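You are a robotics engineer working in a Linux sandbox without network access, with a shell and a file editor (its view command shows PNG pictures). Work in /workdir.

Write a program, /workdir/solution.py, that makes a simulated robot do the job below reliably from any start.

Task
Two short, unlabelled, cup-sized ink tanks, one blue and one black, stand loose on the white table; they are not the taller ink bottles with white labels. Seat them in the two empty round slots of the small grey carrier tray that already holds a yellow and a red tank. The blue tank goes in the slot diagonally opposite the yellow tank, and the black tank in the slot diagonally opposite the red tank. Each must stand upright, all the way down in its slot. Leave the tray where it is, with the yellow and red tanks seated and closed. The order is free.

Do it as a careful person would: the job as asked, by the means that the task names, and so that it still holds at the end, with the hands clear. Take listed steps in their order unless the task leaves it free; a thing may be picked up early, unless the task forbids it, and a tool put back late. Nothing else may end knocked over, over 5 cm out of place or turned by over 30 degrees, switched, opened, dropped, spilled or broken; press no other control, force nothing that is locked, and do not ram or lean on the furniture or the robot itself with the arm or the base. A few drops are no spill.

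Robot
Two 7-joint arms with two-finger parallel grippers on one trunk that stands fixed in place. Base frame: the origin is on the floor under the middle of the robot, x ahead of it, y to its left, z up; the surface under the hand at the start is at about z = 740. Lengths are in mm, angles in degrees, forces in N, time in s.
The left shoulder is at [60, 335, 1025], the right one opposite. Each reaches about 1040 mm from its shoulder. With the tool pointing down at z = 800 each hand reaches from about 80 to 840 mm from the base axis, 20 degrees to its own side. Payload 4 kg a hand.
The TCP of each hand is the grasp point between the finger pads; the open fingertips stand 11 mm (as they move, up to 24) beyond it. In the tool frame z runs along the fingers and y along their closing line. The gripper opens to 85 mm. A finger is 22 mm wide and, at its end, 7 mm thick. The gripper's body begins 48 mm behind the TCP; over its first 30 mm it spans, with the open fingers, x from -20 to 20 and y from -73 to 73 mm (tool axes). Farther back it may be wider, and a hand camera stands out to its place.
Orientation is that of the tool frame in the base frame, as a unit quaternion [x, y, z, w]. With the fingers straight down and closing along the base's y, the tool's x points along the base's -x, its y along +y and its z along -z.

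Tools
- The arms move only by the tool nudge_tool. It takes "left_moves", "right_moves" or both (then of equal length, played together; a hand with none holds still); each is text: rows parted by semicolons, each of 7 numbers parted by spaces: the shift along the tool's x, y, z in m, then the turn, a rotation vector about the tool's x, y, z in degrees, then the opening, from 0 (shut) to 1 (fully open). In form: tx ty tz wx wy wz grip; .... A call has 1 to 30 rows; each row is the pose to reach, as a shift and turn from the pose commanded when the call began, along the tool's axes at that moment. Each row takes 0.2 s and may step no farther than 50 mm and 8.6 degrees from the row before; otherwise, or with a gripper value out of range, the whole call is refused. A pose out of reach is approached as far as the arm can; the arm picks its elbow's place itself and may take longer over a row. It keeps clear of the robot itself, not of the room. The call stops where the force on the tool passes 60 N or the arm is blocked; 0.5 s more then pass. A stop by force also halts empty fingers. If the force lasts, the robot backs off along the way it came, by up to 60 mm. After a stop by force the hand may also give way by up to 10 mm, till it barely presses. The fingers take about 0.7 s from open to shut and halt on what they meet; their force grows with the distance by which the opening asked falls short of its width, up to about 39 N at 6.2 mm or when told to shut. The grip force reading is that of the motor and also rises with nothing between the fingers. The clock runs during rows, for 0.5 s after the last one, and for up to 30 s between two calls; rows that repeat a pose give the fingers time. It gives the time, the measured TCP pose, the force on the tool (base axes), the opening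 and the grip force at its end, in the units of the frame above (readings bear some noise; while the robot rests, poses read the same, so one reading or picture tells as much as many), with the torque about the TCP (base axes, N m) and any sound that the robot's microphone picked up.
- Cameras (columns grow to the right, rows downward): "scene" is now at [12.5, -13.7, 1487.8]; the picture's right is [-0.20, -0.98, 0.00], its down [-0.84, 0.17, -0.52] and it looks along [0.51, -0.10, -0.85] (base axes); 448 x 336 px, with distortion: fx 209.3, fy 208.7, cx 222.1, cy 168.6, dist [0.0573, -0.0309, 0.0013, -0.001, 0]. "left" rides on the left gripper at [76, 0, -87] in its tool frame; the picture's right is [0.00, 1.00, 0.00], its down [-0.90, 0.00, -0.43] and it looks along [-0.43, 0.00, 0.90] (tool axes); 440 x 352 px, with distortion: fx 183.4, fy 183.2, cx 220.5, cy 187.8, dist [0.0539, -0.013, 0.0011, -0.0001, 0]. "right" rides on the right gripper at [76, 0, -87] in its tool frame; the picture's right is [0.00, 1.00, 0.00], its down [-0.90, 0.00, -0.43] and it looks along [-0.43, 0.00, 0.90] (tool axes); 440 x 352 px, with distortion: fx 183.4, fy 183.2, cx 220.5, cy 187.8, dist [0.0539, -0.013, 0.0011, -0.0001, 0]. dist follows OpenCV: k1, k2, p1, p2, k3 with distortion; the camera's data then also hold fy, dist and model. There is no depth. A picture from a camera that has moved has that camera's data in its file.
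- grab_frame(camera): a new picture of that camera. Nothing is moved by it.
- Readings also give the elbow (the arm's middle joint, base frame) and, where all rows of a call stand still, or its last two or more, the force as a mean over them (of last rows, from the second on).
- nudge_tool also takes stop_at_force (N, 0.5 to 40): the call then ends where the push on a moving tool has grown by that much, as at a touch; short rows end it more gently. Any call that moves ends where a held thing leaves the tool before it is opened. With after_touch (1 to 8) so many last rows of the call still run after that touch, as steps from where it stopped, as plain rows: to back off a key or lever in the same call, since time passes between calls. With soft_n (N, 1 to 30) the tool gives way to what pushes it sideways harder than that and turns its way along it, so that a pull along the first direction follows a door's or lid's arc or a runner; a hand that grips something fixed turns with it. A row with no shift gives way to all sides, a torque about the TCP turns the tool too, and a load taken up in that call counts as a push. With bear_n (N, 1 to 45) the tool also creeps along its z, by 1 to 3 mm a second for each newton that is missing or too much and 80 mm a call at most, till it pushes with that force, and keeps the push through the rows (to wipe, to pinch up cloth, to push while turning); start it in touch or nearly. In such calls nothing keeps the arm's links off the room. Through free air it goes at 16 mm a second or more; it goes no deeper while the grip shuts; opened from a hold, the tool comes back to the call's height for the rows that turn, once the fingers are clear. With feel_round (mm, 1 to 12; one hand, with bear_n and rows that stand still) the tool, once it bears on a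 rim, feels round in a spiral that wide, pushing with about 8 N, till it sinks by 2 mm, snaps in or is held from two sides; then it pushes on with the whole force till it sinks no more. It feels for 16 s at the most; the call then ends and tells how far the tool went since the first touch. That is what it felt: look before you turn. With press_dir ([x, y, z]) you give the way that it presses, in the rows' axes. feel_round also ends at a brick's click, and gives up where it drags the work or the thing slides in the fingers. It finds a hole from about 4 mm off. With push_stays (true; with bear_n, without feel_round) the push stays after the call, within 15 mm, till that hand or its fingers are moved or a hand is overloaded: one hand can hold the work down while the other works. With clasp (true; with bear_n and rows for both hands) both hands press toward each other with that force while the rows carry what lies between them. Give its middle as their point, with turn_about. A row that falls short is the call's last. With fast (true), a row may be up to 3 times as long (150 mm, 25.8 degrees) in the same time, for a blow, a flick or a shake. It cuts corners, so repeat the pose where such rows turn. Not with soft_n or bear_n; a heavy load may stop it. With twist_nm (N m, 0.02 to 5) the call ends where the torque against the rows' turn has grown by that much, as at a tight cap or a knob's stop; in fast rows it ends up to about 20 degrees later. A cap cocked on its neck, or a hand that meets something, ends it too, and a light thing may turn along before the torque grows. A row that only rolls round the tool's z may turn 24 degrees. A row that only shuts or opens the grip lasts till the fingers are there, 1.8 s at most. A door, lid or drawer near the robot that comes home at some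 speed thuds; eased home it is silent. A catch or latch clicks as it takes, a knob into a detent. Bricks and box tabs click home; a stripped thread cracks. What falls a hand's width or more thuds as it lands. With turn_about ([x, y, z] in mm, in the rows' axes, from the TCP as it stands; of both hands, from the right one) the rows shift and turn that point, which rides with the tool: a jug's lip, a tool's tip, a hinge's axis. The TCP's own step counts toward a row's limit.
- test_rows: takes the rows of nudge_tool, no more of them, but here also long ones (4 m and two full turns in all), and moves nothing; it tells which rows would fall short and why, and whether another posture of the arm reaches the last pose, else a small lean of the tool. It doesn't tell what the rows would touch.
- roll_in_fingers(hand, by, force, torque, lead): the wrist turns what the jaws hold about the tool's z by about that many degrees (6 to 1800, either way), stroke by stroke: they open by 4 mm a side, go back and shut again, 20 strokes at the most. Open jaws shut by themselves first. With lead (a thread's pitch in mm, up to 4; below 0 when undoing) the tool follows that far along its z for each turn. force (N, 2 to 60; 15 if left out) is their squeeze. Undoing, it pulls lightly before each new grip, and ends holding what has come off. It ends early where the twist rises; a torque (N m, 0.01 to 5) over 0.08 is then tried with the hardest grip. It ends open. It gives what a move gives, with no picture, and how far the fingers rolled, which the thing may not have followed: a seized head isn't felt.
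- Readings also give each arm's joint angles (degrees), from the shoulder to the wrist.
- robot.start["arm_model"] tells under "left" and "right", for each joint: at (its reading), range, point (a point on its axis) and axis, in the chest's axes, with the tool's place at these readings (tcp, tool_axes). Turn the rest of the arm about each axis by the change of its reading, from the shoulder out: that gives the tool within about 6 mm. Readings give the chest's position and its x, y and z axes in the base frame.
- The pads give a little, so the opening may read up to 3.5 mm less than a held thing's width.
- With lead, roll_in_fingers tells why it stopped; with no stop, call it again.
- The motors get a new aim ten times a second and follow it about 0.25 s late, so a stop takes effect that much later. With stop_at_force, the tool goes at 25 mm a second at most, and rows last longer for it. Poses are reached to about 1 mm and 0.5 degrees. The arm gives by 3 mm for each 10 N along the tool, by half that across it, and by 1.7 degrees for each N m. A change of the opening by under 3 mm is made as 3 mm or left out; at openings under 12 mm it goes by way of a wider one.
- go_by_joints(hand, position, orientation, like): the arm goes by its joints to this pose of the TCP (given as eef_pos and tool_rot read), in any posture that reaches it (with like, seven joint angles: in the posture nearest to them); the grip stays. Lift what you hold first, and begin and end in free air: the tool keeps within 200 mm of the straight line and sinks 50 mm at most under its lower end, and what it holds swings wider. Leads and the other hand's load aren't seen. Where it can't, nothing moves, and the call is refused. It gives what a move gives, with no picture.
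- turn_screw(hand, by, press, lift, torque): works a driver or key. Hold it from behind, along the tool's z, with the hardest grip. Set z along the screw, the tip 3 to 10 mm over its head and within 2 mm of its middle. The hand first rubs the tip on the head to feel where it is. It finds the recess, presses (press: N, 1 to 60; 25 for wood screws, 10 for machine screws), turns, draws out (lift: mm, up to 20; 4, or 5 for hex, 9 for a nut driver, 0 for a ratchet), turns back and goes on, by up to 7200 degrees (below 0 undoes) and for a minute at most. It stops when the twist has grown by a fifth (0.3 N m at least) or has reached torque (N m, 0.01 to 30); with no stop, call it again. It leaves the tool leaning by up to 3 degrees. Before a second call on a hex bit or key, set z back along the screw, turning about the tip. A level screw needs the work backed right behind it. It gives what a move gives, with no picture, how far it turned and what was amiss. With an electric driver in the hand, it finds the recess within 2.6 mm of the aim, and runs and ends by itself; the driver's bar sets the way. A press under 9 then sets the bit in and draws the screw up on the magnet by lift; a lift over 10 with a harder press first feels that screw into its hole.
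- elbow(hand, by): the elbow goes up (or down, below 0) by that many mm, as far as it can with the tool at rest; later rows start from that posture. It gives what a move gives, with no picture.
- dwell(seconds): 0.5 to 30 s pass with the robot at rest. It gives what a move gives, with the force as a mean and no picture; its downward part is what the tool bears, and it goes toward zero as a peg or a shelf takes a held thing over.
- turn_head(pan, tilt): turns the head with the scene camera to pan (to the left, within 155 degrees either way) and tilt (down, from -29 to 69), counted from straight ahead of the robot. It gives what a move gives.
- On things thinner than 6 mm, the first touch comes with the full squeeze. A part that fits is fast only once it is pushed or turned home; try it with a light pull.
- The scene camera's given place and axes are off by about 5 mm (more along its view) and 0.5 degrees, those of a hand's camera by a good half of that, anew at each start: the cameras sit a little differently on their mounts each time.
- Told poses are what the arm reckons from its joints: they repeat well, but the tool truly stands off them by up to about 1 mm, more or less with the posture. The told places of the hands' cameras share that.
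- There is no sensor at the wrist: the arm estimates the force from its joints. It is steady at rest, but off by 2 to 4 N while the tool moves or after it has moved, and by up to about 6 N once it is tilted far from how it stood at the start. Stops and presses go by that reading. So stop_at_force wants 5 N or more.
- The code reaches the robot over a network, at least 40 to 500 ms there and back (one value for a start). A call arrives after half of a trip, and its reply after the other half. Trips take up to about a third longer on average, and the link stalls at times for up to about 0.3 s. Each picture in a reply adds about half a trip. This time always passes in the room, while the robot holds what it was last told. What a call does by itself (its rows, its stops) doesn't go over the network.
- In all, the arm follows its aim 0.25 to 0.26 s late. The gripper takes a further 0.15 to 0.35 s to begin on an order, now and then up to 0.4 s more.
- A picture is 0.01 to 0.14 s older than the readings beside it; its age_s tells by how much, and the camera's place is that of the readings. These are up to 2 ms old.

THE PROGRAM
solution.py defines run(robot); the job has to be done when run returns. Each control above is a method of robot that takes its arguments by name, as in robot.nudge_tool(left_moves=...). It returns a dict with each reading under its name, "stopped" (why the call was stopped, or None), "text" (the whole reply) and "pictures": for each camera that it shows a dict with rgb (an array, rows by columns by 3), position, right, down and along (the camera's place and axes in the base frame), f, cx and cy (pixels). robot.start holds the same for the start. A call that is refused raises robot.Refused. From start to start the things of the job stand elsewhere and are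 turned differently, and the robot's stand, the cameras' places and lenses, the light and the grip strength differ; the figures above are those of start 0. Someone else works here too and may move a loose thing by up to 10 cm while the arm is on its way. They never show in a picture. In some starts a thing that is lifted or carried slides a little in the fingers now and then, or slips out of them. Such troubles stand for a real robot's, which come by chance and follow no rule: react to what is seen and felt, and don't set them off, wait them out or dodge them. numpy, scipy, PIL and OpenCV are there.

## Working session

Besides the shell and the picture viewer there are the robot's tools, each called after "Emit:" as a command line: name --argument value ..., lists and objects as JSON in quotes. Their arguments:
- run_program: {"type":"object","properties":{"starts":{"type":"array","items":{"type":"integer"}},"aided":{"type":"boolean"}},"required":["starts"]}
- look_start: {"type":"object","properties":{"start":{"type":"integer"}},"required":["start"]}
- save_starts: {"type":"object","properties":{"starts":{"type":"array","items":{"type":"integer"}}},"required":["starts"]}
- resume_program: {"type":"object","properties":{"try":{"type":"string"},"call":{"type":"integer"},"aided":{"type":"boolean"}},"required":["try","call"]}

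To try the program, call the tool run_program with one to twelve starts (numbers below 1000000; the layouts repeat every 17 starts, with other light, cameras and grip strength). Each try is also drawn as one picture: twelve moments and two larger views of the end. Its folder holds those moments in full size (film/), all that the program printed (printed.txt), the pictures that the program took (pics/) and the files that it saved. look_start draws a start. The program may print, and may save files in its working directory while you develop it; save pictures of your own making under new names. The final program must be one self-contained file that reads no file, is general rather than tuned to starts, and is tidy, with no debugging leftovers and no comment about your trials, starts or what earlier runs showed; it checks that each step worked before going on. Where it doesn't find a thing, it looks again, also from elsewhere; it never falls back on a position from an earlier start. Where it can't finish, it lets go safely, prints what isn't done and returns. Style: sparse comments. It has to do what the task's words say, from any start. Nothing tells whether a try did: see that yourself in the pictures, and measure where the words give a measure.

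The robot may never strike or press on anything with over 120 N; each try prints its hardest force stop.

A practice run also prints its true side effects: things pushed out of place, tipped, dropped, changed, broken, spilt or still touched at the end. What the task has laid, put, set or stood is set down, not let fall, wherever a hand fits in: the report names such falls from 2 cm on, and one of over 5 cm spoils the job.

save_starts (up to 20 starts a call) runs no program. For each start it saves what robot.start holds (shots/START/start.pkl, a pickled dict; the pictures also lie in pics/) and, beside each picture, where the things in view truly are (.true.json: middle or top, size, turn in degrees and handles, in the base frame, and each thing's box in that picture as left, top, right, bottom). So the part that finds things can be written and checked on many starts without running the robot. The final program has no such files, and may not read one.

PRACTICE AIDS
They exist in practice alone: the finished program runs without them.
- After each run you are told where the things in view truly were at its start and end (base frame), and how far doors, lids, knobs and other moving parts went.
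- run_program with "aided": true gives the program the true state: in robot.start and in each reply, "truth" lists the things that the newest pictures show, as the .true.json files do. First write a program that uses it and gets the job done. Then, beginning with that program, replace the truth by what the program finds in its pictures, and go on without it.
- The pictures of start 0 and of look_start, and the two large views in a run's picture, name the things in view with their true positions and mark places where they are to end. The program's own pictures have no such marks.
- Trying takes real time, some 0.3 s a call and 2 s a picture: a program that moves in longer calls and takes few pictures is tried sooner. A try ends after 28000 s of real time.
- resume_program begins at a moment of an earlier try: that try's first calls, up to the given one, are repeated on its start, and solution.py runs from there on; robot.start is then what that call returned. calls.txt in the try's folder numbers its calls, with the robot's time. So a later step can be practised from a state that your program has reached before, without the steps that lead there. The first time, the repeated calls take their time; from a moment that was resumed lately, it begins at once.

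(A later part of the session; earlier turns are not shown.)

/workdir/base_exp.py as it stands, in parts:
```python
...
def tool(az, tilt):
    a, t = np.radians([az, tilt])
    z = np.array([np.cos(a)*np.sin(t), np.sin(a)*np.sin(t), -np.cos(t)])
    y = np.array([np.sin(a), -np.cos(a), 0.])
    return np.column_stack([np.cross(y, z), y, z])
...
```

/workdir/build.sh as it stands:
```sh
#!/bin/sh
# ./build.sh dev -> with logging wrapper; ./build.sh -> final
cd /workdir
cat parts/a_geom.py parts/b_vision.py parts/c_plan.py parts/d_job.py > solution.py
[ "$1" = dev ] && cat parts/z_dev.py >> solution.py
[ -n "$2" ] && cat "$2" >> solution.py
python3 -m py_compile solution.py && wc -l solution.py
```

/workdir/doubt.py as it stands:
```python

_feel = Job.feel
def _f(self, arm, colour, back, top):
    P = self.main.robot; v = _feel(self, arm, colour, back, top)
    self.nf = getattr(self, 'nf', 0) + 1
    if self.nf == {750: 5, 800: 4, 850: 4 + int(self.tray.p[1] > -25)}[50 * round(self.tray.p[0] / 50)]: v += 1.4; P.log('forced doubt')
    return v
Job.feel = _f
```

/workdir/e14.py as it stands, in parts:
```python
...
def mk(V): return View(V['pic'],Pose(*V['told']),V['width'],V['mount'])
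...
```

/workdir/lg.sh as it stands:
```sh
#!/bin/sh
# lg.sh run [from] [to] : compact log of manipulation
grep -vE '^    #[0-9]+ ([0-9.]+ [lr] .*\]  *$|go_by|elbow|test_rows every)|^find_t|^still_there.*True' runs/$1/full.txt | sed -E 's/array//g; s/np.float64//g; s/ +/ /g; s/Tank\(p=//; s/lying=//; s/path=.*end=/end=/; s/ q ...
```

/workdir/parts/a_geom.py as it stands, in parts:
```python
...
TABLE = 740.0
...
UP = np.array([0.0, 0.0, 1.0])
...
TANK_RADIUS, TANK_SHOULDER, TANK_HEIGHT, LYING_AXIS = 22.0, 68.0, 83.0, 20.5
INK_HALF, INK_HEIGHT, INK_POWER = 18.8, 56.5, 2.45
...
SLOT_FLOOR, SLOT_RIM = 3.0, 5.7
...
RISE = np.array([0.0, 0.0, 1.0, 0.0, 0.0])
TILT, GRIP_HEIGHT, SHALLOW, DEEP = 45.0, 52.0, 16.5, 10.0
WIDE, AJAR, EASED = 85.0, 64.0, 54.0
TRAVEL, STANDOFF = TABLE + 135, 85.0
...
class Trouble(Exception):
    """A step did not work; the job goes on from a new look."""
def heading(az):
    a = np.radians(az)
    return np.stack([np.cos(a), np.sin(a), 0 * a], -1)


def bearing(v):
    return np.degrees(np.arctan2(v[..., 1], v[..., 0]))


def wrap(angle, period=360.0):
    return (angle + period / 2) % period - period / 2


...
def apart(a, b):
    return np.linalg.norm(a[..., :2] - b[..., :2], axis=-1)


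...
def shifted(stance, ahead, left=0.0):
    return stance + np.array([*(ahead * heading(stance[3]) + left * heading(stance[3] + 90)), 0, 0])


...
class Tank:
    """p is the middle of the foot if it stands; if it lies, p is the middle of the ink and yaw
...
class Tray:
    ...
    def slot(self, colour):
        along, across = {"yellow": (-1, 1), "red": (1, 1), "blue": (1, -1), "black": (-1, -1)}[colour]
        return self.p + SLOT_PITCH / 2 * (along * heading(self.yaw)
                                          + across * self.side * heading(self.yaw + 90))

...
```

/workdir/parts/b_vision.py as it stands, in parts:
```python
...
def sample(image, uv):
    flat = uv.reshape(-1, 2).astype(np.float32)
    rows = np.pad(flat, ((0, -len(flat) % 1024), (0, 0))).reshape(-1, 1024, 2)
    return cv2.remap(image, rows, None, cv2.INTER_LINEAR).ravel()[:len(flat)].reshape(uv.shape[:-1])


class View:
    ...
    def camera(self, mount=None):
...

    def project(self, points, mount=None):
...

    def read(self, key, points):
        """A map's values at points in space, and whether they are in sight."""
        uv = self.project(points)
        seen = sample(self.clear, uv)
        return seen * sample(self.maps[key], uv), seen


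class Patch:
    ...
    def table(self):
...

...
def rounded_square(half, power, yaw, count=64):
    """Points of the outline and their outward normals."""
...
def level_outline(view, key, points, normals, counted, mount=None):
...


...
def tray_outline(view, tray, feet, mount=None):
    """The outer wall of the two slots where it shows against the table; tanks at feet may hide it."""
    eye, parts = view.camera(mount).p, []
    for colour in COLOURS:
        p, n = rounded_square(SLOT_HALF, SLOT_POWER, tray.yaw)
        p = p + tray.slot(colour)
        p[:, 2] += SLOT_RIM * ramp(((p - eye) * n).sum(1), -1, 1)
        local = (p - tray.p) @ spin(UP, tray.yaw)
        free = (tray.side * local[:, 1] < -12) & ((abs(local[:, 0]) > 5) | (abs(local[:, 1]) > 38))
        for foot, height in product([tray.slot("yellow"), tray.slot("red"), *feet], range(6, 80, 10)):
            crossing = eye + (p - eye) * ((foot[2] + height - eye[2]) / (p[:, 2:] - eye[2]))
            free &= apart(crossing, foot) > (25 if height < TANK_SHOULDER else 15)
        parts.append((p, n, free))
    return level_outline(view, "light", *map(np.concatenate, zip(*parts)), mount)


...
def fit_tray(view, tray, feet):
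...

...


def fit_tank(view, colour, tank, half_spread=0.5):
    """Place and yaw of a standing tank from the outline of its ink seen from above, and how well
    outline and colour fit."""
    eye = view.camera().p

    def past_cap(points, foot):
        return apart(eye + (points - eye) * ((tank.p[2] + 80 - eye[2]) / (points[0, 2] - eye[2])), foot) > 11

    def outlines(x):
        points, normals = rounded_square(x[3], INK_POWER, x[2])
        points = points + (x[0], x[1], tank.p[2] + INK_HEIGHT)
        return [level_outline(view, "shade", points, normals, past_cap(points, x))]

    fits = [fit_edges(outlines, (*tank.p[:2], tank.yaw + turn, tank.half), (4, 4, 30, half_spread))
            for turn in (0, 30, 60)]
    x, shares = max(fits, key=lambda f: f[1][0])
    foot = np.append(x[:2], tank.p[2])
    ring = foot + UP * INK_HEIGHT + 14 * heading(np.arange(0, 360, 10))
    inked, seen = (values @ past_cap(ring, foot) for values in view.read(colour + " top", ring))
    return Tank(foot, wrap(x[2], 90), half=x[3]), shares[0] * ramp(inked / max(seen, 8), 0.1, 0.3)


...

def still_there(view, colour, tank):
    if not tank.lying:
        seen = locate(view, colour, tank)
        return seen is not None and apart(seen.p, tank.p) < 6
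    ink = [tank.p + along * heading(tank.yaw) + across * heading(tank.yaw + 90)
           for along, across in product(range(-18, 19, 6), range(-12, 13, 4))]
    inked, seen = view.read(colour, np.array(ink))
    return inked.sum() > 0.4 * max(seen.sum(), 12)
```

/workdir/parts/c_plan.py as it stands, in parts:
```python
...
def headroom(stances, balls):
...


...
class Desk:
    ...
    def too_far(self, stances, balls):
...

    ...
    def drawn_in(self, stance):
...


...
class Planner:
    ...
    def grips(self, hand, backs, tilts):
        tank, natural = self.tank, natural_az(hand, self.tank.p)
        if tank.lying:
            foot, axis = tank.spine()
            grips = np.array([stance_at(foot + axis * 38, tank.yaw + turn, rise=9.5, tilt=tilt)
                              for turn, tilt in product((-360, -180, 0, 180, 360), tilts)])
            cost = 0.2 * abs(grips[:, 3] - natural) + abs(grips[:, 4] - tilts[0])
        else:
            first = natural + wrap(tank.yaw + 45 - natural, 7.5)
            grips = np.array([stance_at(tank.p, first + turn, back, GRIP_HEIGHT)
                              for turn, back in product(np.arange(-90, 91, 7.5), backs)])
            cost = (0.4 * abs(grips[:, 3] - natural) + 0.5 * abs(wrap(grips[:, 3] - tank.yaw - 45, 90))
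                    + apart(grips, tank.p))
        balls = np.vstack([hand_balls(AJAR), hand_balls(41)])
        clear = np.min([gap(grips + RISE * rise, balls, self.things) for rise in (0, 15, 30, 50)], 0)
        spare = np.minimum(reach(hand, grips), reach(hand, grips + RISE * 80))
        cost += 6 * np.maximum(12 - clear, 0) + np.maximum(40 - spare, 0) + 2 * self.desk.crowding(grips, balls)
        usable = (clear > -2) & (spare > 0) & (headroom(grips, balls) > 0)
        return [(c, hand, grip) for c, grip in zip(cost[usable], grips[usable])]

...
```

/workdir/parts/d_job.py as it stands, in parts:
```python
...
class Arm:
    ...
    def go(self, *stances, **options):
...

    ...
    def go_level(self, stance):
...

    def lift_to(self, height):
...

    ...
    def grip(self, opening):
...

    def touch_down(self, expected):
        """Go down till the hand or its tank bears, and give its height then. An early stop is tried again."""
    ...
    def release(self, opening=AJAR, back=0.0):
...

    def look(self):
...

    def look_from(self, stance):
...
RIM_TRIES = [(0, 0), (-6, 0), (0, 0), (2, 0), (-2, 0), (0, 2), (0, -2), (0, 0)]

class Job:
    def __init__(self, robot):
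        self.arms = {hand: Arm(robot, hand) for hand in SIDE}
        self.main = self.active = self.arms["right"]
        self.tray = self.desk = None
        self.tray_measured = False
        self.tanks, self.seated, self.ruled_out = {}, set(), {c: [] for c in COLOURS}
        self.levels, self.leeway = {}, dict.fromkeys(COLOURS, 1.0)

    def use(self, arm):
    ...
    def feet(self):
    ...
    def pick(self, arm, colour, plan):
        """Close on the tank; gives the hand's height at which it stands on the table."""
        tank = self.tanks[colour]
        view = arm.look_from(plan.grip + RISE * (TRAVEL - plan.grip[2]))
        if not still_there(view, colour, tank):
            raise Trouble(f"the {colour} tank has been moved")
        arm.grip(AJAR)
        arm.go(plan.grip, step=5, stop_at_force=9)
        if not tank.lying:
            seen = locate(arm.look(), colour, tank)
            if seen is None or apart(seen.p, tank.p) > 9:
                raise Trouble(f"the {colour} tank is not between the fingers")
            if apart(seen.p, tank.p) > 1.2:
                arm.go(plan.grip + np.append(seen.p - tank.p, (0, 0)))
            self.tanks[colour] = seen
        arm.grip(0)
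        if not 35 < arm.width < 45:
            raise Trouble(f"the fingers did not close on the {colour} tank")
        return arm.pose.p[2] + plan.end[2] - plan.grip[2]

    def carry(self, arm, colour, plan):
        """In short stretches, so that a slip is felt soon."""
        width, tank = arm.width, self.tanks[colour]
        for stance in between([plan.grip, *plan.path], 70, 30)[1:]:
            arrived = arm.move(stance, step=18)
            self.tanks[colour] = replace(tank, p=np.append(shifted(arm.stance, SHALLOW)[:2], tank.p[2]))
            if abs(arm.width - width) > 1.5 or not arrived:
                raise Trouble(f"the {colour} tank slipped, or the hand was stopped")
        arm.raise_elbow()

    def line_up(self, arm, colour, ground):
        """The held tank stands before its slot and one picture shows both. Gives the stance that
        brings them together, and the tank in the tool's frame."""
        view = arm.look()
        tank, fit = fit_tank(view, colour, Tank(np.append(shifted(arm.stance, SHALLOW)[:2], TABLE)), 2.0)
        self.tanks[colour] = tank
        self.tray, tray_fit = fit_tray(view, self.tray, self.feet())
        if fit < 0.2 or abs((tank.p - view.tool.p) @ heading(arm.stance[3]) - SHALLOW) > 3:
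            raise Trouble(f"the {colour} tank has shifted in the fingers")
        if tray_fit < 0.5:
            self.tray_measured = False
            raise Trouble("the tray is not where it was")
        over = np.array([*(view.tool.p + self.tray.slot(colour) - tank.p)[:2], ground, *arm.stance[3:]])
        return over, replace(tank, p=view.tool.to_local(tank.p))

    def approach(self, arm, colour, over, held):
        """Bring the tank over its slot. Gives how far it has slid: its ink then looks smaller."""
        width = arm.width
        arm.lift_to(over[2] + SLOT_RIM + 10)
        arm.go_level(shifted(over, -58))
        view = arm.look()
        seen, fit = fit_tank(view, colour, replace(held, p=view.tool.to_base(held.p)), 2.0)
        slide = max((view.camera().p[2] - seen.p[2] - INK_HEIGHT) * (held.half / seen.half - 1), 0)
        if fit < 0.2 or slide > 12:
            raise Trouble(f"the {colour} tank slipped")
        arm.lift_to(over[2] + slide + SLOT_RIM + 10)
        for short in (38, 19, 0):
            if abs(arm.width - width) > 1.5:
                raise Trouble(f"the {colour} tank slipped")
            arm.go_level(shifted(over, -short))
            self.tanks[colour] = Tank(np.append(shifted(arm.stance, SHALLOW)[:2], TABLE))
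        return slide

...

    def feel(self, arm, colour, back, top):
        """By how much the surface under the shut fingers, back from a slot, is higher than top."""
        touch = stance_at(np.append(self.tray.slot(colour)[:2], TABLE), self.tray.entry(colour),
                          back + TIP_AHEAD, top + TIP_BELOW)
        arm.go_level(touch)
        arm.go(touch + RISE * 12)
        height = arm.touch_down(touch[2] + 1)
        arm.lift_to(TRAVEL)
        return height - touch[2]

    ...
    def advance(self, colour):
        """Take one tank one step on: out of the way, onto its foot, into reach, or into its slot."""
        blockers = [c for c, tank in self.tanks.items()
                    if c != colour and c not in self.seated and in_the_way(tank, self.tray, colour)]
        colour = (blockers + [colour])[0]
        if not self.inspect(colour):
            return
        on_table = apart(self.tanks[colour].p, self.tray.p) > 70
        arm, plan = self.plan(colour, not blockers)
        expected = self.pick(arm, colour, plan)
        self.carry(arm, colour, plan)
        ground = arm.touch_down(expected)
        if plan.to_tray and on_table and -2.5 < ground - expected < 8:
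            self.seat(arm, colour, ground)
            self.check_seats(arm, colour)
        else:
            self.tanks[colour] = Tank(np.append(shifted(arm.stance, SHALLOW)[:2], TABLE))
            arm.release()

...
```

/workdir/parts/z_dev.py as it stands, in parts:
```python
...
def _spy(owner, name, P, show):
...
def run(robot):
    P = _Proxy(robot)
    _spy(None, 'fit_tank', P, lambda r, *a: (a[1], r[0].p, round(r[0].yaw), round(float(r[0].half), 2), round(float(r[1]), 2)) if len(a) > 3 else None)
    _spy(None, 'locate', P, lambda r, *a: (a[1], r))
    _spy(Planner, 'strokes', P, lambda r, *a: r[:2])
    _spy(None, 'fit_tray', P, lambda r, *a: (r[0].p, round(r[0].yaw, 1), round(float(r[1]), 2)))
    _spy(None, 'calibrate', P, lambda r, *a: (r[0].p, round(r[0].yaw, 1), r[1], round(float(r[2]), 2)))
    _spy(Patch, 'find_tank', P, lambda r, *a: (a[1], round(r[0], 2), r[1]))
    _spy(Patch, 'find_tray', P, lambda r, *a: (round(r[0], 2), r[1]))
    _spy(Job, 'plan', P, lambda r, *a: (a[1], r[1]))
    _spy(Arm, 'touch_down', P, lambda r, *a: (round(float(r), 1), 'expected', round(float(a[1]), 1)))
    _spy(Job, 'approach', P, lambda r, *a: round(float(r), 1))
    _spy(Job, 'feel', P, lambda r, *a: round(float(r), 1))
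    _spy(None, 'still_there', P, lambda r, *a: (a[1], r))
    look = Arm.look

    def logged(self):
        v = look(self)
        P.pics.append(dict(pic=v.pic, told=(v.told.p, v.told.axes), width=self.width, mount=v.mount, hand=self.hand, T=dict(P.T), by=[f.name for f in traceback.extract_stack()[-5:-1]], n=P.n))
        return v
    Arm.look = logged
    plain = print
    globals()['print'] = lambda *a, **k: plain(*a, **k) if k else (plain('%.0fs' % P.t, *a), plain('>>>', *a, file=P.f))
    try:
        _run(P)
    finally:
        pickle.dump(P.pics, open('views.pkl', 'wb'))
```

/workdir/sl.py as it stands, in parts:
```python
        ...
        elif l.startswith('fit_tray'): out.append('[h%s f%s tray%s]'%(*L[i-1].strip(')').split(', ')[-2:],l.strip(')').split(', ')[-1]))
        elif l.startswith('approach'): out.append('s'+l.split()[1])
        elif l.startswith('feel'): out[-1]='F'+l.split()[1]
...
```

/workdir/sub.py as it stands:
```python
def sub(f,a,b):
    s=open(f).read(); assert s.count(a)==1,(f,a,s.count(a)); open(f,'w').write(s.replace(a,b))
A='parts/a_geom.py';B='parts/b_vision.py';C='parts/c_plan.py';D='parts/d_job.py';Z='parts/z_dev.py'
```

```bash
cd /workdir; cat > p1.py <<'E'
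from sub import *
sub(B,'''def fit_tank(view, colour, tank, half_spread=0.5):
    """Place and yaw of a standing tank from the outline of its ink seen from above, and how well
    outline and colour fit."""
    eye = view.camera().p

    def past_cap(points, foot):
        return apart(eye + (points - eye) * ((tank.p[2] + 80 - eye[2]) / (points[0, 2] - eye[2])), foot) > 11

    def outlines(x):
        points, normals = rounded_square(x[3], INK_POWER, x[2])
        points = points + (x[0], x[1], tank.p[2] + INK_HEIGHT)
        return [level_outline(view, "shade", points, normals, past_cap(points, x))]
''','''def past_cap(view, points, foot):
    """Which points of the ink's surface the tank's cap doesn't hide."""
    return apart(view.sighted_at(points, foot[2] + TANK_HEIGHT - 3), foot) > 11


def fit_tank(view, colour, tank, half_spread=0.5):
    """Place and yaw of a standing tank from the outline of its ink seen from above, and how well
    outline and colour fit."""
    def outlines(x):
        points, normals = rounded_square(x[3], INK_POWER, x[2])
        foot = np.append(x[:2], tank.p[2])
        points = points + foot + UP * INK_HEIGHT
        return [level_outline(view, "shade", points, normals, past_cap(view, points, foot))]
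''')
sub(B,'values @ past_cap(ring, foot)','values @ past_cap(view, ring, foot)')
sub(B,'''    def read(self, key, points):''','''    def sighted_at(self, points, z):
        """Where the lines of sight to the points pass the height z."""
        eye = self.camera().p
        return eye + (points - eye) * (z - eye[2]) / (points[:, 2:] - eye[2])

    def read(self, key, points):''')
sub(B,'''            crossing = eye + (p - eye) * ((foot[2] + height - eye[2]) / (p[:, 2:] - eye[2]))
            free &= apart(crossing, foot) > (25 if height < TANK_SHOULDER else 15)''','''            free &= apart(view.sighted_at(p, foot[2] + height), foot) > (25 if height < TANK_SHOULDER else 15)''')
sub(B,'''def still_there(view, colour, tank):''','''def slide_since(first, later, tank):
    """How far a held tank has slid down between two views of its hand, and how alike it then looks."""
    grid = np.array([(x, y, 0) for x, y in product(np.arange(-22, 22.1, 0.7), repeat=2)])
    radius = np.linalg.norm(grid, axis=1)
    ink, cap = tank.p + grid[radius < 21.5] + UP * INK_HEIGHT, tank.p + grid[radius < 10.5] + UP * TANK_HEIGHT
    points = np.vstack([ink[past_cap(first, ink, tank.p)], cap])
    ahead = heading(bearing(first.tool.axes[:, 2]))
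    shifts = np.array([along * ahead - down * UP
                       for down, along in product(np.arange(-3, 22, 0.5), np.arange(-3, 3.1, 0.5))])
    before, after = (view.maps["shade"] - cv2.GaussianBlur(view.maps["shade"], (0, 0), 3) for view in (first, later))
    was, now = sample(before, first.project(points)), sample(after, first.project(points + shifts[:, None]))
    was, now = was - was.mean(), now - now.mean(1, keepdims=True)
    alike = now @ was / (np.linalg.norm(now, axis=1) * np.linalg.norm(was) + 1e-9)
    return max(-shifts[alike.argmax(), 2], 0), alike.max()


def still_there(view, colour, tank):''')

s=open(D).read()
a=s.index('    def line_up(self'); b=s.index('    def feel(self')
s=s[:a]+'''    def line_up(self, view, colour, stance):
        """The held tank stands before its slot and the view shows both. Gives the shift that brings them together."""
        tank, fit = fit_tank(view, colour, under(stance), 2.0)
        self.tanks[colour] = tank
        self.tray, tray_fit = fit_tray(view, self.tray, self.feet())
        if fit < 0.2 or abs((tank.p - view.tool.p) @ heading(stance[3]) - SHALLOW) > 3:
            raise Trouble(f"the {colour} tank has shifted in the fingers")
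        if tray_fit < 0.5:
            self.tray_measured = False
            raise Trouble("the tray is not where it was")
        return self.tray.slot(colour) - tank.p

    def approach(self, arm, colour, over, first):
        """Bring the tank over its slot, watching it in the fingers. Gives how far it has slid."""
        width, slide = arm.width, 0.0
        for short in (64, 50, 34, 17, 0):
            arm.lift_to(over[2] + slide + SLOT_RIM + 10)
            arm.go_level(shifted(over, -short))
            slide, alike = slide_since(first, arm.look(), self.tanks[colour])
            if alike < 0.35 or slide > 11 or abs(arm.width - width) > 1.5:
                raise Trouble(f"the {colour} tank slipped")
        return slide

    def lower(self, arm, colour, over, slide):
        """The slot's floor is felt as lying lower than its rim. The rim's height is known from the
        table, or felt anew if the tank has slid."""
        height, rim = over[2] + SLOT_FLOOR + slide, over[2] + SLOT_RIM + 0.3
        for offset in RIM_TRIES:
            arm.lift_to(height + 9)
            arm.go_level(shifted(over, *offset))
            height = arm.touch_down(rim - SLOT_RIM + SLOT_FLOOR)
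            if height < rim - 1.7:
                return
            rim = max(rim, height)
        self.tray_measured = False
        raise Trouble(f"the {colour} tank did not go down in its slot")

    def seat(self, arm, colour, ground):
        """From the table before its slot into the slot, or else back to the table."""
        before, view = arm.stance, arm.look()
        over = np.array([*(view.tool.p + self.line_up(view, colour, before))[:2], ground, *before[3:]])
        try:
            self.lower(arm, colour, over, self.approach(arm, colour, over, view))
        except Trouble:
            if arm.holding and apart(arm.stance, over) < 58:
                arm.lift_to(arm.stance[2] + 10)
                arm.go_level(before)
                self.tray_measured = False
            self.tanks[colour] = under(arm.stance)
            raise
        arm.release(EASED, 22)

'''+s[b:]
open(D,'w').write(s)
sub(D,'''class Job:
''','''def under(stance):
    """The tank as it stands if the hand sets it down from here."""
    return Tank(np.append(shifted(stance, SHALLOW)[:2], TABLE))


class Job:
''')
sub(D,'''            self.tanks[colour] = Tank(np.append(shifted(arm.stance, SHALLOW)[:2], TABLE))
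            arm.release()''','''            self.tanks[colour] = under(arm.stance)
            arm.release()''')
sub(D,'''        width, tank = arm.width, self.tanks[colour]
''','''        width = arm.width
''')
sub(D,'''            self.tanks[colour] = replace(tank, p=np.append(shifted(arm.stance, SHALLOW)[:2], tank.p[2]))
''','''            self.tanks[colour] = under(arm.stance)
''')
sub(D,'''        expected = self.pick(arm, colour, plan)
        self.carry''','''        expected = self.pick(arm, colour, plan)
        if plan.to_tray and on_table and arm.width < ON_FLATS:
            # Only a tank held by its corners arrives square to the slot.
            self.tanks[colour].yaw = plan.grip[3]
            arm.release()
            arm, plan = self.plan(colour, True)
            expected = self.pick(arm, colour, plan)
        self.carry''')
sub(A,'''WIDE, AJAR, EASED = 85.0, 64.0, 54.0''','''WIDE, AJAR, EASED, ON_FLATS = 85.0, 64.0, 54.0, 40.1''')
sub(D,'''        view = arm.look_from(plan.grip + RISE * (TRAVEL - plan.grip[2]))
        if not still_there(view, colour, tank):
            raise Trouble(f"the {colour} tank has been moved")
        arm.grip(AJAR)
        arm.go(plan.grip, step=5, stop_at_force=9)''','''        above = plan.grip + RISE * (TRAVEL - plan.grip[2])
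        if not still_there(arm.look_from(self.desk.drawn_in(above)), colour, tank):
            raise Trouble(f"the {colour} tank has been moved")
        arm.grip(AJAR)
        arm.go(above, plan.grip, step=5, stop_at_force=9)''')
sub(C,'''        usable = (clear > -2) & (spare > 0) & (headroom(grips, balls) > 0)''','''        usable = (clear > -2) & (spare > 0) & (headroom(grips, balls) > 0) & (self.desk.too_far(grips, balls) < 28)''')
sub(Z,'''    _spy(Job, 'approach', P, lambda r, *a: round(float(r), 1))''','''    _spy(None, 'slide_since', P, lambda r, *a: '%.1f/%.2f' % r)''')
sub('sl.py',"l.startswith('approach')","l.startswith('slide_since')")
E
python3 p1.py; ./build.sh dev
cat > e18.py <<'E'
from e15 import *
import time
E=[]
for a,b in (P+Q)[::3]:
    va,vb=mk(a['V']),mk(b['V']); t,_=fit_tank(va,a['colour'],Tank(np.append(a['p'][:2],740)))
    true=(vb.tool.p[2]-va.tool.p[2])-(b['T']['centre'][2]-a['T']['centre'][2])
    t0=time.time(); r=slide_since(va,vb,t); E.append((r[0]-true,r[1],time.time()-t0))
E=np.array(E); print(len(E),E.mean(0).round(2).tolist(),E.std(0).round(2).tolist(),E.min(0).round(2).tolist(),E.max(0).round(2).tolist())
E
python3 e18.py
```

```text
1241 solution.py
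66 [-0.62, 0.84, 0.13] [0.76, 0.1, 0.03] [-3.26, 0.58, 0.11] [0.8, 0.96, 0.28]
```

```bash
cd /workdir; ./build.sh dev doubt.py
```

```text
1249 solution.py
```

Emit:
run_program --starts '[41,45,40]' --aided true

```text
start 41: the program ran to its end; ended at 706 s after 394 calls; force stops 0; side effects: none; picture: runs/023_start41/film.png
truly, at the start (base frame, mm): sealed cyan ink tank middle [667.0, 258.0, 782.0], turned -1.0 degrees; cyan tank seat top [823.0, 28.0, 743.0], turned -90.0 degrees; sealed black ink tank middle [538.0, -141.0, 782.0], turned 31.0 degrees; black tank seat top [778.0, 28.0, 743.0], turned -90.0 degrees
truly, at the end (base frame, mm): sealed cyan ink tank middle [820.0, 28.0, 785.0], turned 7.0 degrees; sealed black ink tank middle [776.0, 28.0, 785.0], turned 82.0 degrees; black tank seat top [776.0, 28.0, 743.0], turned -91.0 degrees
truly, parts that move: control panel turns from 0 (shut) to 72 (open) degrees: 57 at the start, 57 to 57 on the way, 57 at the end; computer power button slides from 0 (shut) to 2 (open) mm: -0 at the start, -0 to -0 on the way, -0 at the end; mouse button slides from 0 (shut) to 1 (open) mm: -0 at the start, -0 to -0 on the way, -0 at the end; output tray slides from 0 (shut) to 160 (open) mm: 160 at the start, 160 to 160 on the way, 160 at the end; start key slides from 0 (shut) to 1 (open) mm: -0 at the start, -0 to -0 on the way, -0 at the end; stop key slides from 0 (shut) to 1 (open) mm: -0 at the start, -0 to -0 on the way, -0 at the end; feed key slides from 0 (shut) to 1 (open) mm: -0 at the start, -0 to -0 on the way, -0 at the end; ink key slides from 0 (shut) to 1 (open) mm: -0 at the start, -0 to -0 on the way, -0 at the end
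287s Trying again: the blue tank may not stand all the way down
336s Trying again: the black tank slipped, or the hand was stopped
493s Trying again: the blue tank slipped, or the hand was stopped
695s The blue tank is seated.
695s The black tank is seated.

start 45: the program ran to its end; ended at 605 s after 316 calls; force stops 0; side effects: none; picture: runs/023_start45/film.png
truly, at the start (base frame, mm): sealed cyan ink tank middle [623.0, 115.0, 782.0], turned 17.0 degrees; cyan tank seat top [872.0, -72.0, 743.0], turned -90.0 degrees; sealed black ink tank middle [630.0, -277.0, 782.0], turned -90.0 degrees; black tank seat top [827.0, -72.0, 743.0], turned -90.0 degrees; ink tube middle [876.0, 98.0, 821.0]
truly, at the end (base frame, mm): sealed cyan ink tank middle [874.0, -72.0, 785.0], turned 3.0 degrees; sealed black ink tank middle [829.0, -72.0, 785.0], turned -92.0 degrees; black tank seat top [828.0, -72.0, 743.0], turned -90.0 degrees
truly, parts that move: spray bottle trigger turns from 0 (shut) to 20 (open) degrees: -0 at the start, -0 to -0 on the way, -0 at the end; mouse button slides from 0 (shut) to 1 (open) mm: -0 at the start, -0 to -0 on the way, -0 at the end; computer power button slides from 0 (shut) to 2 (open) mm: -0 at the start, -0 to -0 on the way, -0 at the end; control panel turns from 0 (shut) to 72 (open) degrees: 57 at the start, 57 to 57 on the way, 57 at the end; output tray slides from 0 (shut) to 160 (open) mm: 160 at the start, 160 to 160 on the way, 160 at the end; escape key slides from 0 (shut) to 2 (open) mm: -0 at the start, -0 to -0 on the way, -0 at the end; start key slides from 0 (shut) to 1 (open) mm: -0 at the start, -0 to -0 on the way, -0 at the end; feed key slides from 0 (shut) to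 1 (open) mm: -0 at the start, -0 to -0 on the way, -0 at the end
258s Trying again: the blue tank may not stand all the way down
594s The blue tank is seated.
594s The black tank is seated.

start 40: the program ran to its end; ended at 730 s after 383 calls; force stops 0; side effects: none; picture: runs/023_start40/film.png
truly, at the start (base frame, mm): sealed cyan ink tank middle [682.0, 395.0, 782.0], turned 177.0 degrees; cyan tank seat top [873.0, 28.0, 743.0], turned -90.0 degrees; sealed black ink tank middle [757.0, -26.0, 782.0], turned -139.0 degrees; black tank seat top [828.0, 28.0, 743.0], turned -90.0 degrees; funnel middle [875.0, -215.0, 769.0], turned -70.0 degrees; yellow tank stopper middle [828.0, 72.0, 825.0], turned -90.0 degrees
truly, at the end (base frame, mm): sealed cyan ink tank middle [873.0, 28.0, 785.0], turned 119.0 degrees; sealed black ink tank middle [828.0, 27.0, 785.0], turned -101.0 degrees; black tank seat top [828.0, 27.0, 743.0], turned -90.0 degrees
truly, parts that move: mouse button slides from 0 (shut) to 1 (open) mm: -0 at the start, -0 to -0 on the way, -0 at the end; computer power button slides from 0 (shut) to 2 (open) mm: -0 at the start, -0 to -0 on the way, -0 at the end; control panel turns from 0 (shut) to 72 (open) degrees: 57 at the start, 57 to 57 on the way, 57 at the end; output tray slides from 0 (shut) to 160 (open) mm: 160 at the start, 160 to 160 on the way, 160 at the end; scan key slides from 0 (shut) to 1 (open) mm: -0 at the start, -0 to -0 on the way, -0 at the end; start key slides from 0 (shut) to 1 (open) mm: -0 at the start, -0 to -0 on the way, -0 at the end; stop key slides from 0 (shut) to 1 (open) mm: -0 at the start, -0 to -0 on the way, -0 at the end; feed key slides from 0 (shut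) to 1 (open) mm: -0 at the start, -0 to -0 on the way, -0 at the end
84s Trying again: the black tank slipped, or the hand was stopped
355s Trying again: the black tank slipped, or the hand was stopped
500s Trying again: the black tank may not stand all the way down
588s Trying again: the black tank slipped, or the hand was stopped
729s The blue tank is seated.
729s The black tank is seated.
```

```bash
cd /workdir; python3 sl.py 023; W=170 ./lg.sh 023_start40 | head -90
```

```text
023_start40 
  black r - tilt45. <the black tank slipped, or the hand was stopped> t821.8 
  black r - tilt45. t791.7 
  blue l - tilt45. t792.9 
  blue r T tilt45. 
  blue r T tilt45. t792.8 [h18.29 f0.67 tray1.0] s-0.0/0.94 s-0.0/0.92 s-0.0/0.86 s0.0/0.87 s-0.0/0.85 t796.7 F-0.5 F0.2 
  black r T tilt45. <the black tank slipped, or the hand was stopped> t822.6 
  black r T tilt45. 
  black r T tilt45. t792.2 [h18.13 f0.7 tray1.0] s-0.0/0.96 s-0.0/0.93 s-0.0/0.89 s0.0/0.85 s-0.0/0.83 t795.5 F-0.3 F0.3 F1.1 <the black tank may not stand all the way down> 
  black r T tilt45. t792.5 
  black r T tilt45. <the black tank slipped, or the hand was stopped> t823.6 
  black r T tilt45. 
  black r T tilt45. t792.4 [h18.34 f0.71 tray1.0] s-0.0/0.96 s0.5/0.92 s-0.0/0.86 s0.0/0.80 s-0.0/0.78 t795.6 F-0.6 F0.5 F-0.4
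023_start41 
  blue r T tilt45. t792.6 [h18.27 f0.75 tray1.0] s5.5/0.83 s5.5/0.82 s4.5/0.76 s5.0/0.77 s5.5/0.76 t800.9 t803.6 t803.2 t803.6 t803.3 t803.5 t806.2 t803.6 F-0.8 F-0.5 
  black r T tilt45. t791.7 [h18.2 f0.81 tray1.0] s-0.0/0.95 s0.5/0.93 s0.0/0.85 s0.0/0.81 s-0.0/0.81 t794.9 F-0.7 F0.8 <the blue tank may not stand all the way down> 
  black r - tilt45. <the black tank slipped, or the hand was stopped> t823.2 
  black r - tilt45. t789.6 
  blue r T tilt45. t792.5 
  blue r T tilt45. 
  blue r T tilt45. <the blue tank slipped, or the hand was stopped> t822.4 
  blue r T tilt45. 
  blue r T tilt45. t792.5 [h18.3 f0.72 tray1.0] s-0.0/0.94 s-0.0/0.92 s0.0/0.85 s-0.0/0.87 s-0.0/0.84 t795.7 F-0.7 F-0.6 
  black r T tilt45. t792.2 [h18.25 f0.79 tray1.0] s-0.0/0.94 s0.5/0.90 s-0.0/0.82 s0.0/0.79 s-0.0/0.78 t795.3 F-0.7 F-0.4 F-0.6
023_start45 
  blue r T tilt45. t792.5 [h18.09 f0.68 tray1.0] s0.5/0.96 s0.5/0.94 s0.5/0.86 s0.5/0.89 s0.5/0.87 t795.9 F1.1 F1.4 
  black r T tilt45. t792.7 [h17.81 f0.65 tray1.0] s-0.0/0.96 s0.5/0.94 s0.5/0.86 s0.5/0.85 s0.5/0.81 t796.2 F0.6 F2.9 <the blue tank may not stand all the way down> 
  black r - tilt45. t788.3 
  blue r T tilt45. t788.6 
  blue r T tilt45. 
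  blue r T tilt45. t792.5 [h18.16 f0.65 tray1.0] s0.5/0.95 s0.5/0.94 s0.5/0.85 s0.5/0.89 s0.0/0.85 t795.7 F0.9 F1.6 
  black r T tilt45. 
  black r T tilt45. t792.5 [h18.18 f0.71 tray1.0] s-0.0/0.97 s0.5/0.94 s-0.0/0.86 s0.5/0.85 s0.5/0.82 t795.5 F1.2 F1.3 F1.4
 #5 pic 0 blue 682 395 782 177 0 black 757 -26 782 -139 0
calibrate 850.  49.8 740.1 0.5 -0.6 -1.7 -0.2 0.1 0.3 -0.2 1
locate black 757.3 -26.6 740.  yaw=-35.09889986994412 False half=18.652356014370188
plan black Planhand=right grip=755.1 -36.4 792.  77.4 45.  end=663.5 46.7 792.  32.3 45.  to_tray=False
locate black 757.3 -26.2 740.  yaw=0.1966350722222714 False half=19.317570162629817
locate black 756.8 -26.3 740.  yaw=-43.491686083043554 False half=18.804521896165635
>>> Trying again: the black tank slipped or the hand was stopped
 #45 86.0 r 26 756.1 -35.7 821.6 F -0.9 0.6 2.9 w 40.3 e  445 -327 1194 TOUCH 6
 #47 89.2 r 26 756.1 -35.7 821.8 F 0.7 0. 3.9 w 40.3 e  446 -327 1193 TOUCH 6
touch_down 821.8 expected 772
 #54 pic 15 blue 682 395 782 177 0 black 757 -26 782 -144 0
locate black 757.8 -26.2 740.  yaw=-13.306583825967465 False half=19.192410092217422
plan black Planhand=right grip=749.3 -31.4 792.  31.7 45.  end=663.5 46.7 792.  32.3 45.  to_tray=False
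locate black 757.3 -26.1 740.  yaw=-19.35716270891095 False half=19.154296849728436
locate black 757.2 -25.7 740.  yaw=34.30675525145264 False half=18.764792905718373
 #70 134.7 r 23 664. 47.2 791.7 F -0.8 -1.6 4.7 w 39.2 e  365 -190 1278 TOUCH 20
touch_down 791.7 expected 791.6
 #80 pic 20 blue 682 395 782 177 0 black 672 53 782 -143 0
locate blue 682.2 393.6 740.  yaw=-1.5237106166056265 False half=18.884649725140704
plan blue Planhand=left grip=674.9 386.7 792.  43.5 45.  end=608.  322.2 792.  -1.3 45.  to_tray=False
locate blue 682.9 395.2 740.  yaw=-2.027278191005877 False half=19.03168817055298
locate blue 682.7 394.6 740.  yaw=-2.414578199789247 False half=18.878041635529332
 #105 196.9 l 22 608.4 322. 792.9 F -0.2 -1.9 -0.2 w 41.6 e  357 367 1321 TOUCH 19
touch_down 792.9 expected 792.4
 #112 pic 25 blue 620 322 782 133 0 black 672 53 782 -143 0
locate blue 619.8 322.2 740.  yaw=-36.86503435829156 False half=18.160072820086175
plan blue Planhand=right grip=604.6 315.7 792.  23.1 45.  end=808.  -50.8 792.  50.5 45.  to_tray=True
locate blue 619.9 322.  740.  yaw=-39.633669257680175 False half=18.225687312418103
locate blue 619.8 322.9 740.  yaw=42.33721829037485 False half=18.192690415456216
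plan blue Planhand=right grip=613.7 307.5 792.  68.1 45.  end=808.  -50.8 792.  50.5 45.  to_tray=True
locate blue 620.2 322.3 740.  yaw=44.54424128816848 False half=18.188137046564744
locate blue 619.8 322.3 740.  yaw=44.66843455026334 False half=18.356597798475367
 #149 282.6 r 11 808.7 -50.6 792.8 F  0.3 -0.5 4.7 w 40.0 e  443 -331 1200 TOUCH 9
touch_down 792.8 expected 792.1
 #150 pic 32 blue 819 -38 782 119 1 black 672 53 782 -143 0
fit_tank blue 819.1 -37.3 740.  -41 18.29 0.67
fit_tray 849.9 50.4 740.1 0.2 1
 #153 pic 33 blue 831 -21 797 119 1 black 672 53 782 -143 0
slide_since -0.0/0.94
 #155 pic 34 blue 840 -10 798 119 1 black 672 53 782 -143 0
slide_since -0.0/0.92
 #157 pic 35 blue 850 1 798 119 1 black 672 53 782 -143 0
slide_since -0.0/0.86
 #159 pic 36 blue 862 15 798 119 1 black 672 53 782 -143 0
slide_since 0.0/0.87
 #161 pic 37 blue 872 28 797 119 1 black 672 53 782 -143 0
slide_since -0.0/0.85
 #162 297.3 r 14 862.5 14.6 796.7 F -0.9 1.1 2.9 w 40.0 e  455 -253 1147 TOUCH 11
touch_down 796.7 expected 796.1
 #168 309.4 r 13 812.1 -45.2 764.8 F  0. -0.5 5.2 w 0.0 e  453 -333 1176 TOUCH 11
touch_down 764.8 expected 766.3
feel -0.5
 #172 318.2 r 13 866.6 20.6 851.5 F -0.3 -0.1 5.7 w 0.0 e  447 -252 1170 TOUCH 11
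touch_down 851.5 expected 852.3
feel 0.2
 #176 pic 38 blue 873 28 785 120 1 black 672 53 782 -143 0
locate black 672.6 52.3 740.  yaw=-44.959241909105046 False half=18.50718511182051
plan black Planhand=right grip=656.1 52.3 792.  0.  45.  end=756.  -44.2 792.  45.2 45.  to_tray=True
locate black 673.  51.9 740.  yaw=-26.064249520424173 False half=18.911542350326968
locate black 672.3 53.  740.  yaw=32.85790549388855 False half=18.369015863087895
>>> Trying again: the black tank slipped or the hand was stopped
 #192 356.9 r 26 676.5 -1. 822.7 F -1.2 -1.8 3.7 w 40.0 e  221 5 1223 TOUCH 6
 #194 360.0 r 26 676.5 -1.8 822.6 F -0.4 -0.2 4.8 w 40.0 e  221 4 1224 TOUCH 6
touch_down 822.6 expected 772
 #205 pic 43 blue 873 28 785 120 1 black 689 8 782 -126 0
locate black 689.3 8.6 740.  yaw=15.021633267568149 False half=19.01073711529154
plan black Planhand=right grip=679.3 -4.5 792.  52.5 45.  end=756.  -44.2 792.  45.2 45.  to_tray=True
locate black 689.4 8.5 740.  yaw=6.275655905942642 False half=19.217415871070195
locate black 688.6 8.6 740.  yaw=-38.84677210576464 False half=18.387704079868286
plan black Planhand=right grip=672.3 6.5 792.  7.5 45.  end=756.  -44.2 792.  45.2 45.  to_tray=True
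 #226 pic 48 blue 873 28 785 120 1 black 690 8 782 -126 0
locate black 689.5 8.  740.  yaw=10.016964633305633 False half=18.879897862118302
locate black 689.6 8.7 740.  yaw=-29.204672887887114 False half=18.40459662844756
 #236 454.5 r 22 756.5 -43.9 792.2 F  1. -1. 3.7 w 41.3 e  413 -281 1248 TOUCH 19
touch_down 792.2 expected 792.1
 #237 pic 50 blue 873 28 785 120 1 black 769 -31 782 -88 0
fit_tank black 768.5 -31.4 740.  -37 18.13 0.7
fit_tray 850.6 49.8 740.1 0.2 1
 #240 pic 51 blue 873 28 785 120 1 black 784 -18 797 -88 0
slide_since -0.0/0.96
 #242 pic 52 blue 873 28 785 120 1 black 794 -8 797 -88 0
slide_since -0.0/0.93
 #244 pic 53 blue 873 28 785 120 1 black 805 3 797 -88 0
slide_since -0.0/0.89
 #246 pic 54 blue 873 28 785 120 1 black 816 15 797 -88 0
slide_since 0.0/0.85
 #248 pic 55 blue 873 28 785 120 1 black 829 27 797 -88 0
slide_since -0.0/0.83
 #249 469.3 r 14 816.5 14. 795.5 F -0.6 -1.9 5.1 w 41.3 e  421 -208 1204 TOUCH 11
touch_down 795.5 expected 795.5
```

```bash
cd /workdir; cat > p1.py <<'E'
from sub import *
sub(D,'''            # Only a tank held by its corners arrives square to the slot.
            self.tanks[colour].yaw = plan.grip[3]
''','''            # Only a tank held by its corners arrives square to the slot.
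            if abs(wrap(self.tanks[colour].yaw - plan.grip[3], 90)) > 32:
                self.tanks[colour].yaw = plan.grip[3]
''')
sub(B,"return max(-shifts[alike.argmax(), 2], 0), alike.max()","return max(0, -shifts[alike.argmax(), 2]), alike.max()")
E
python3 p1.py; ./build.sh dev
```

```text
1242 solution.py
```

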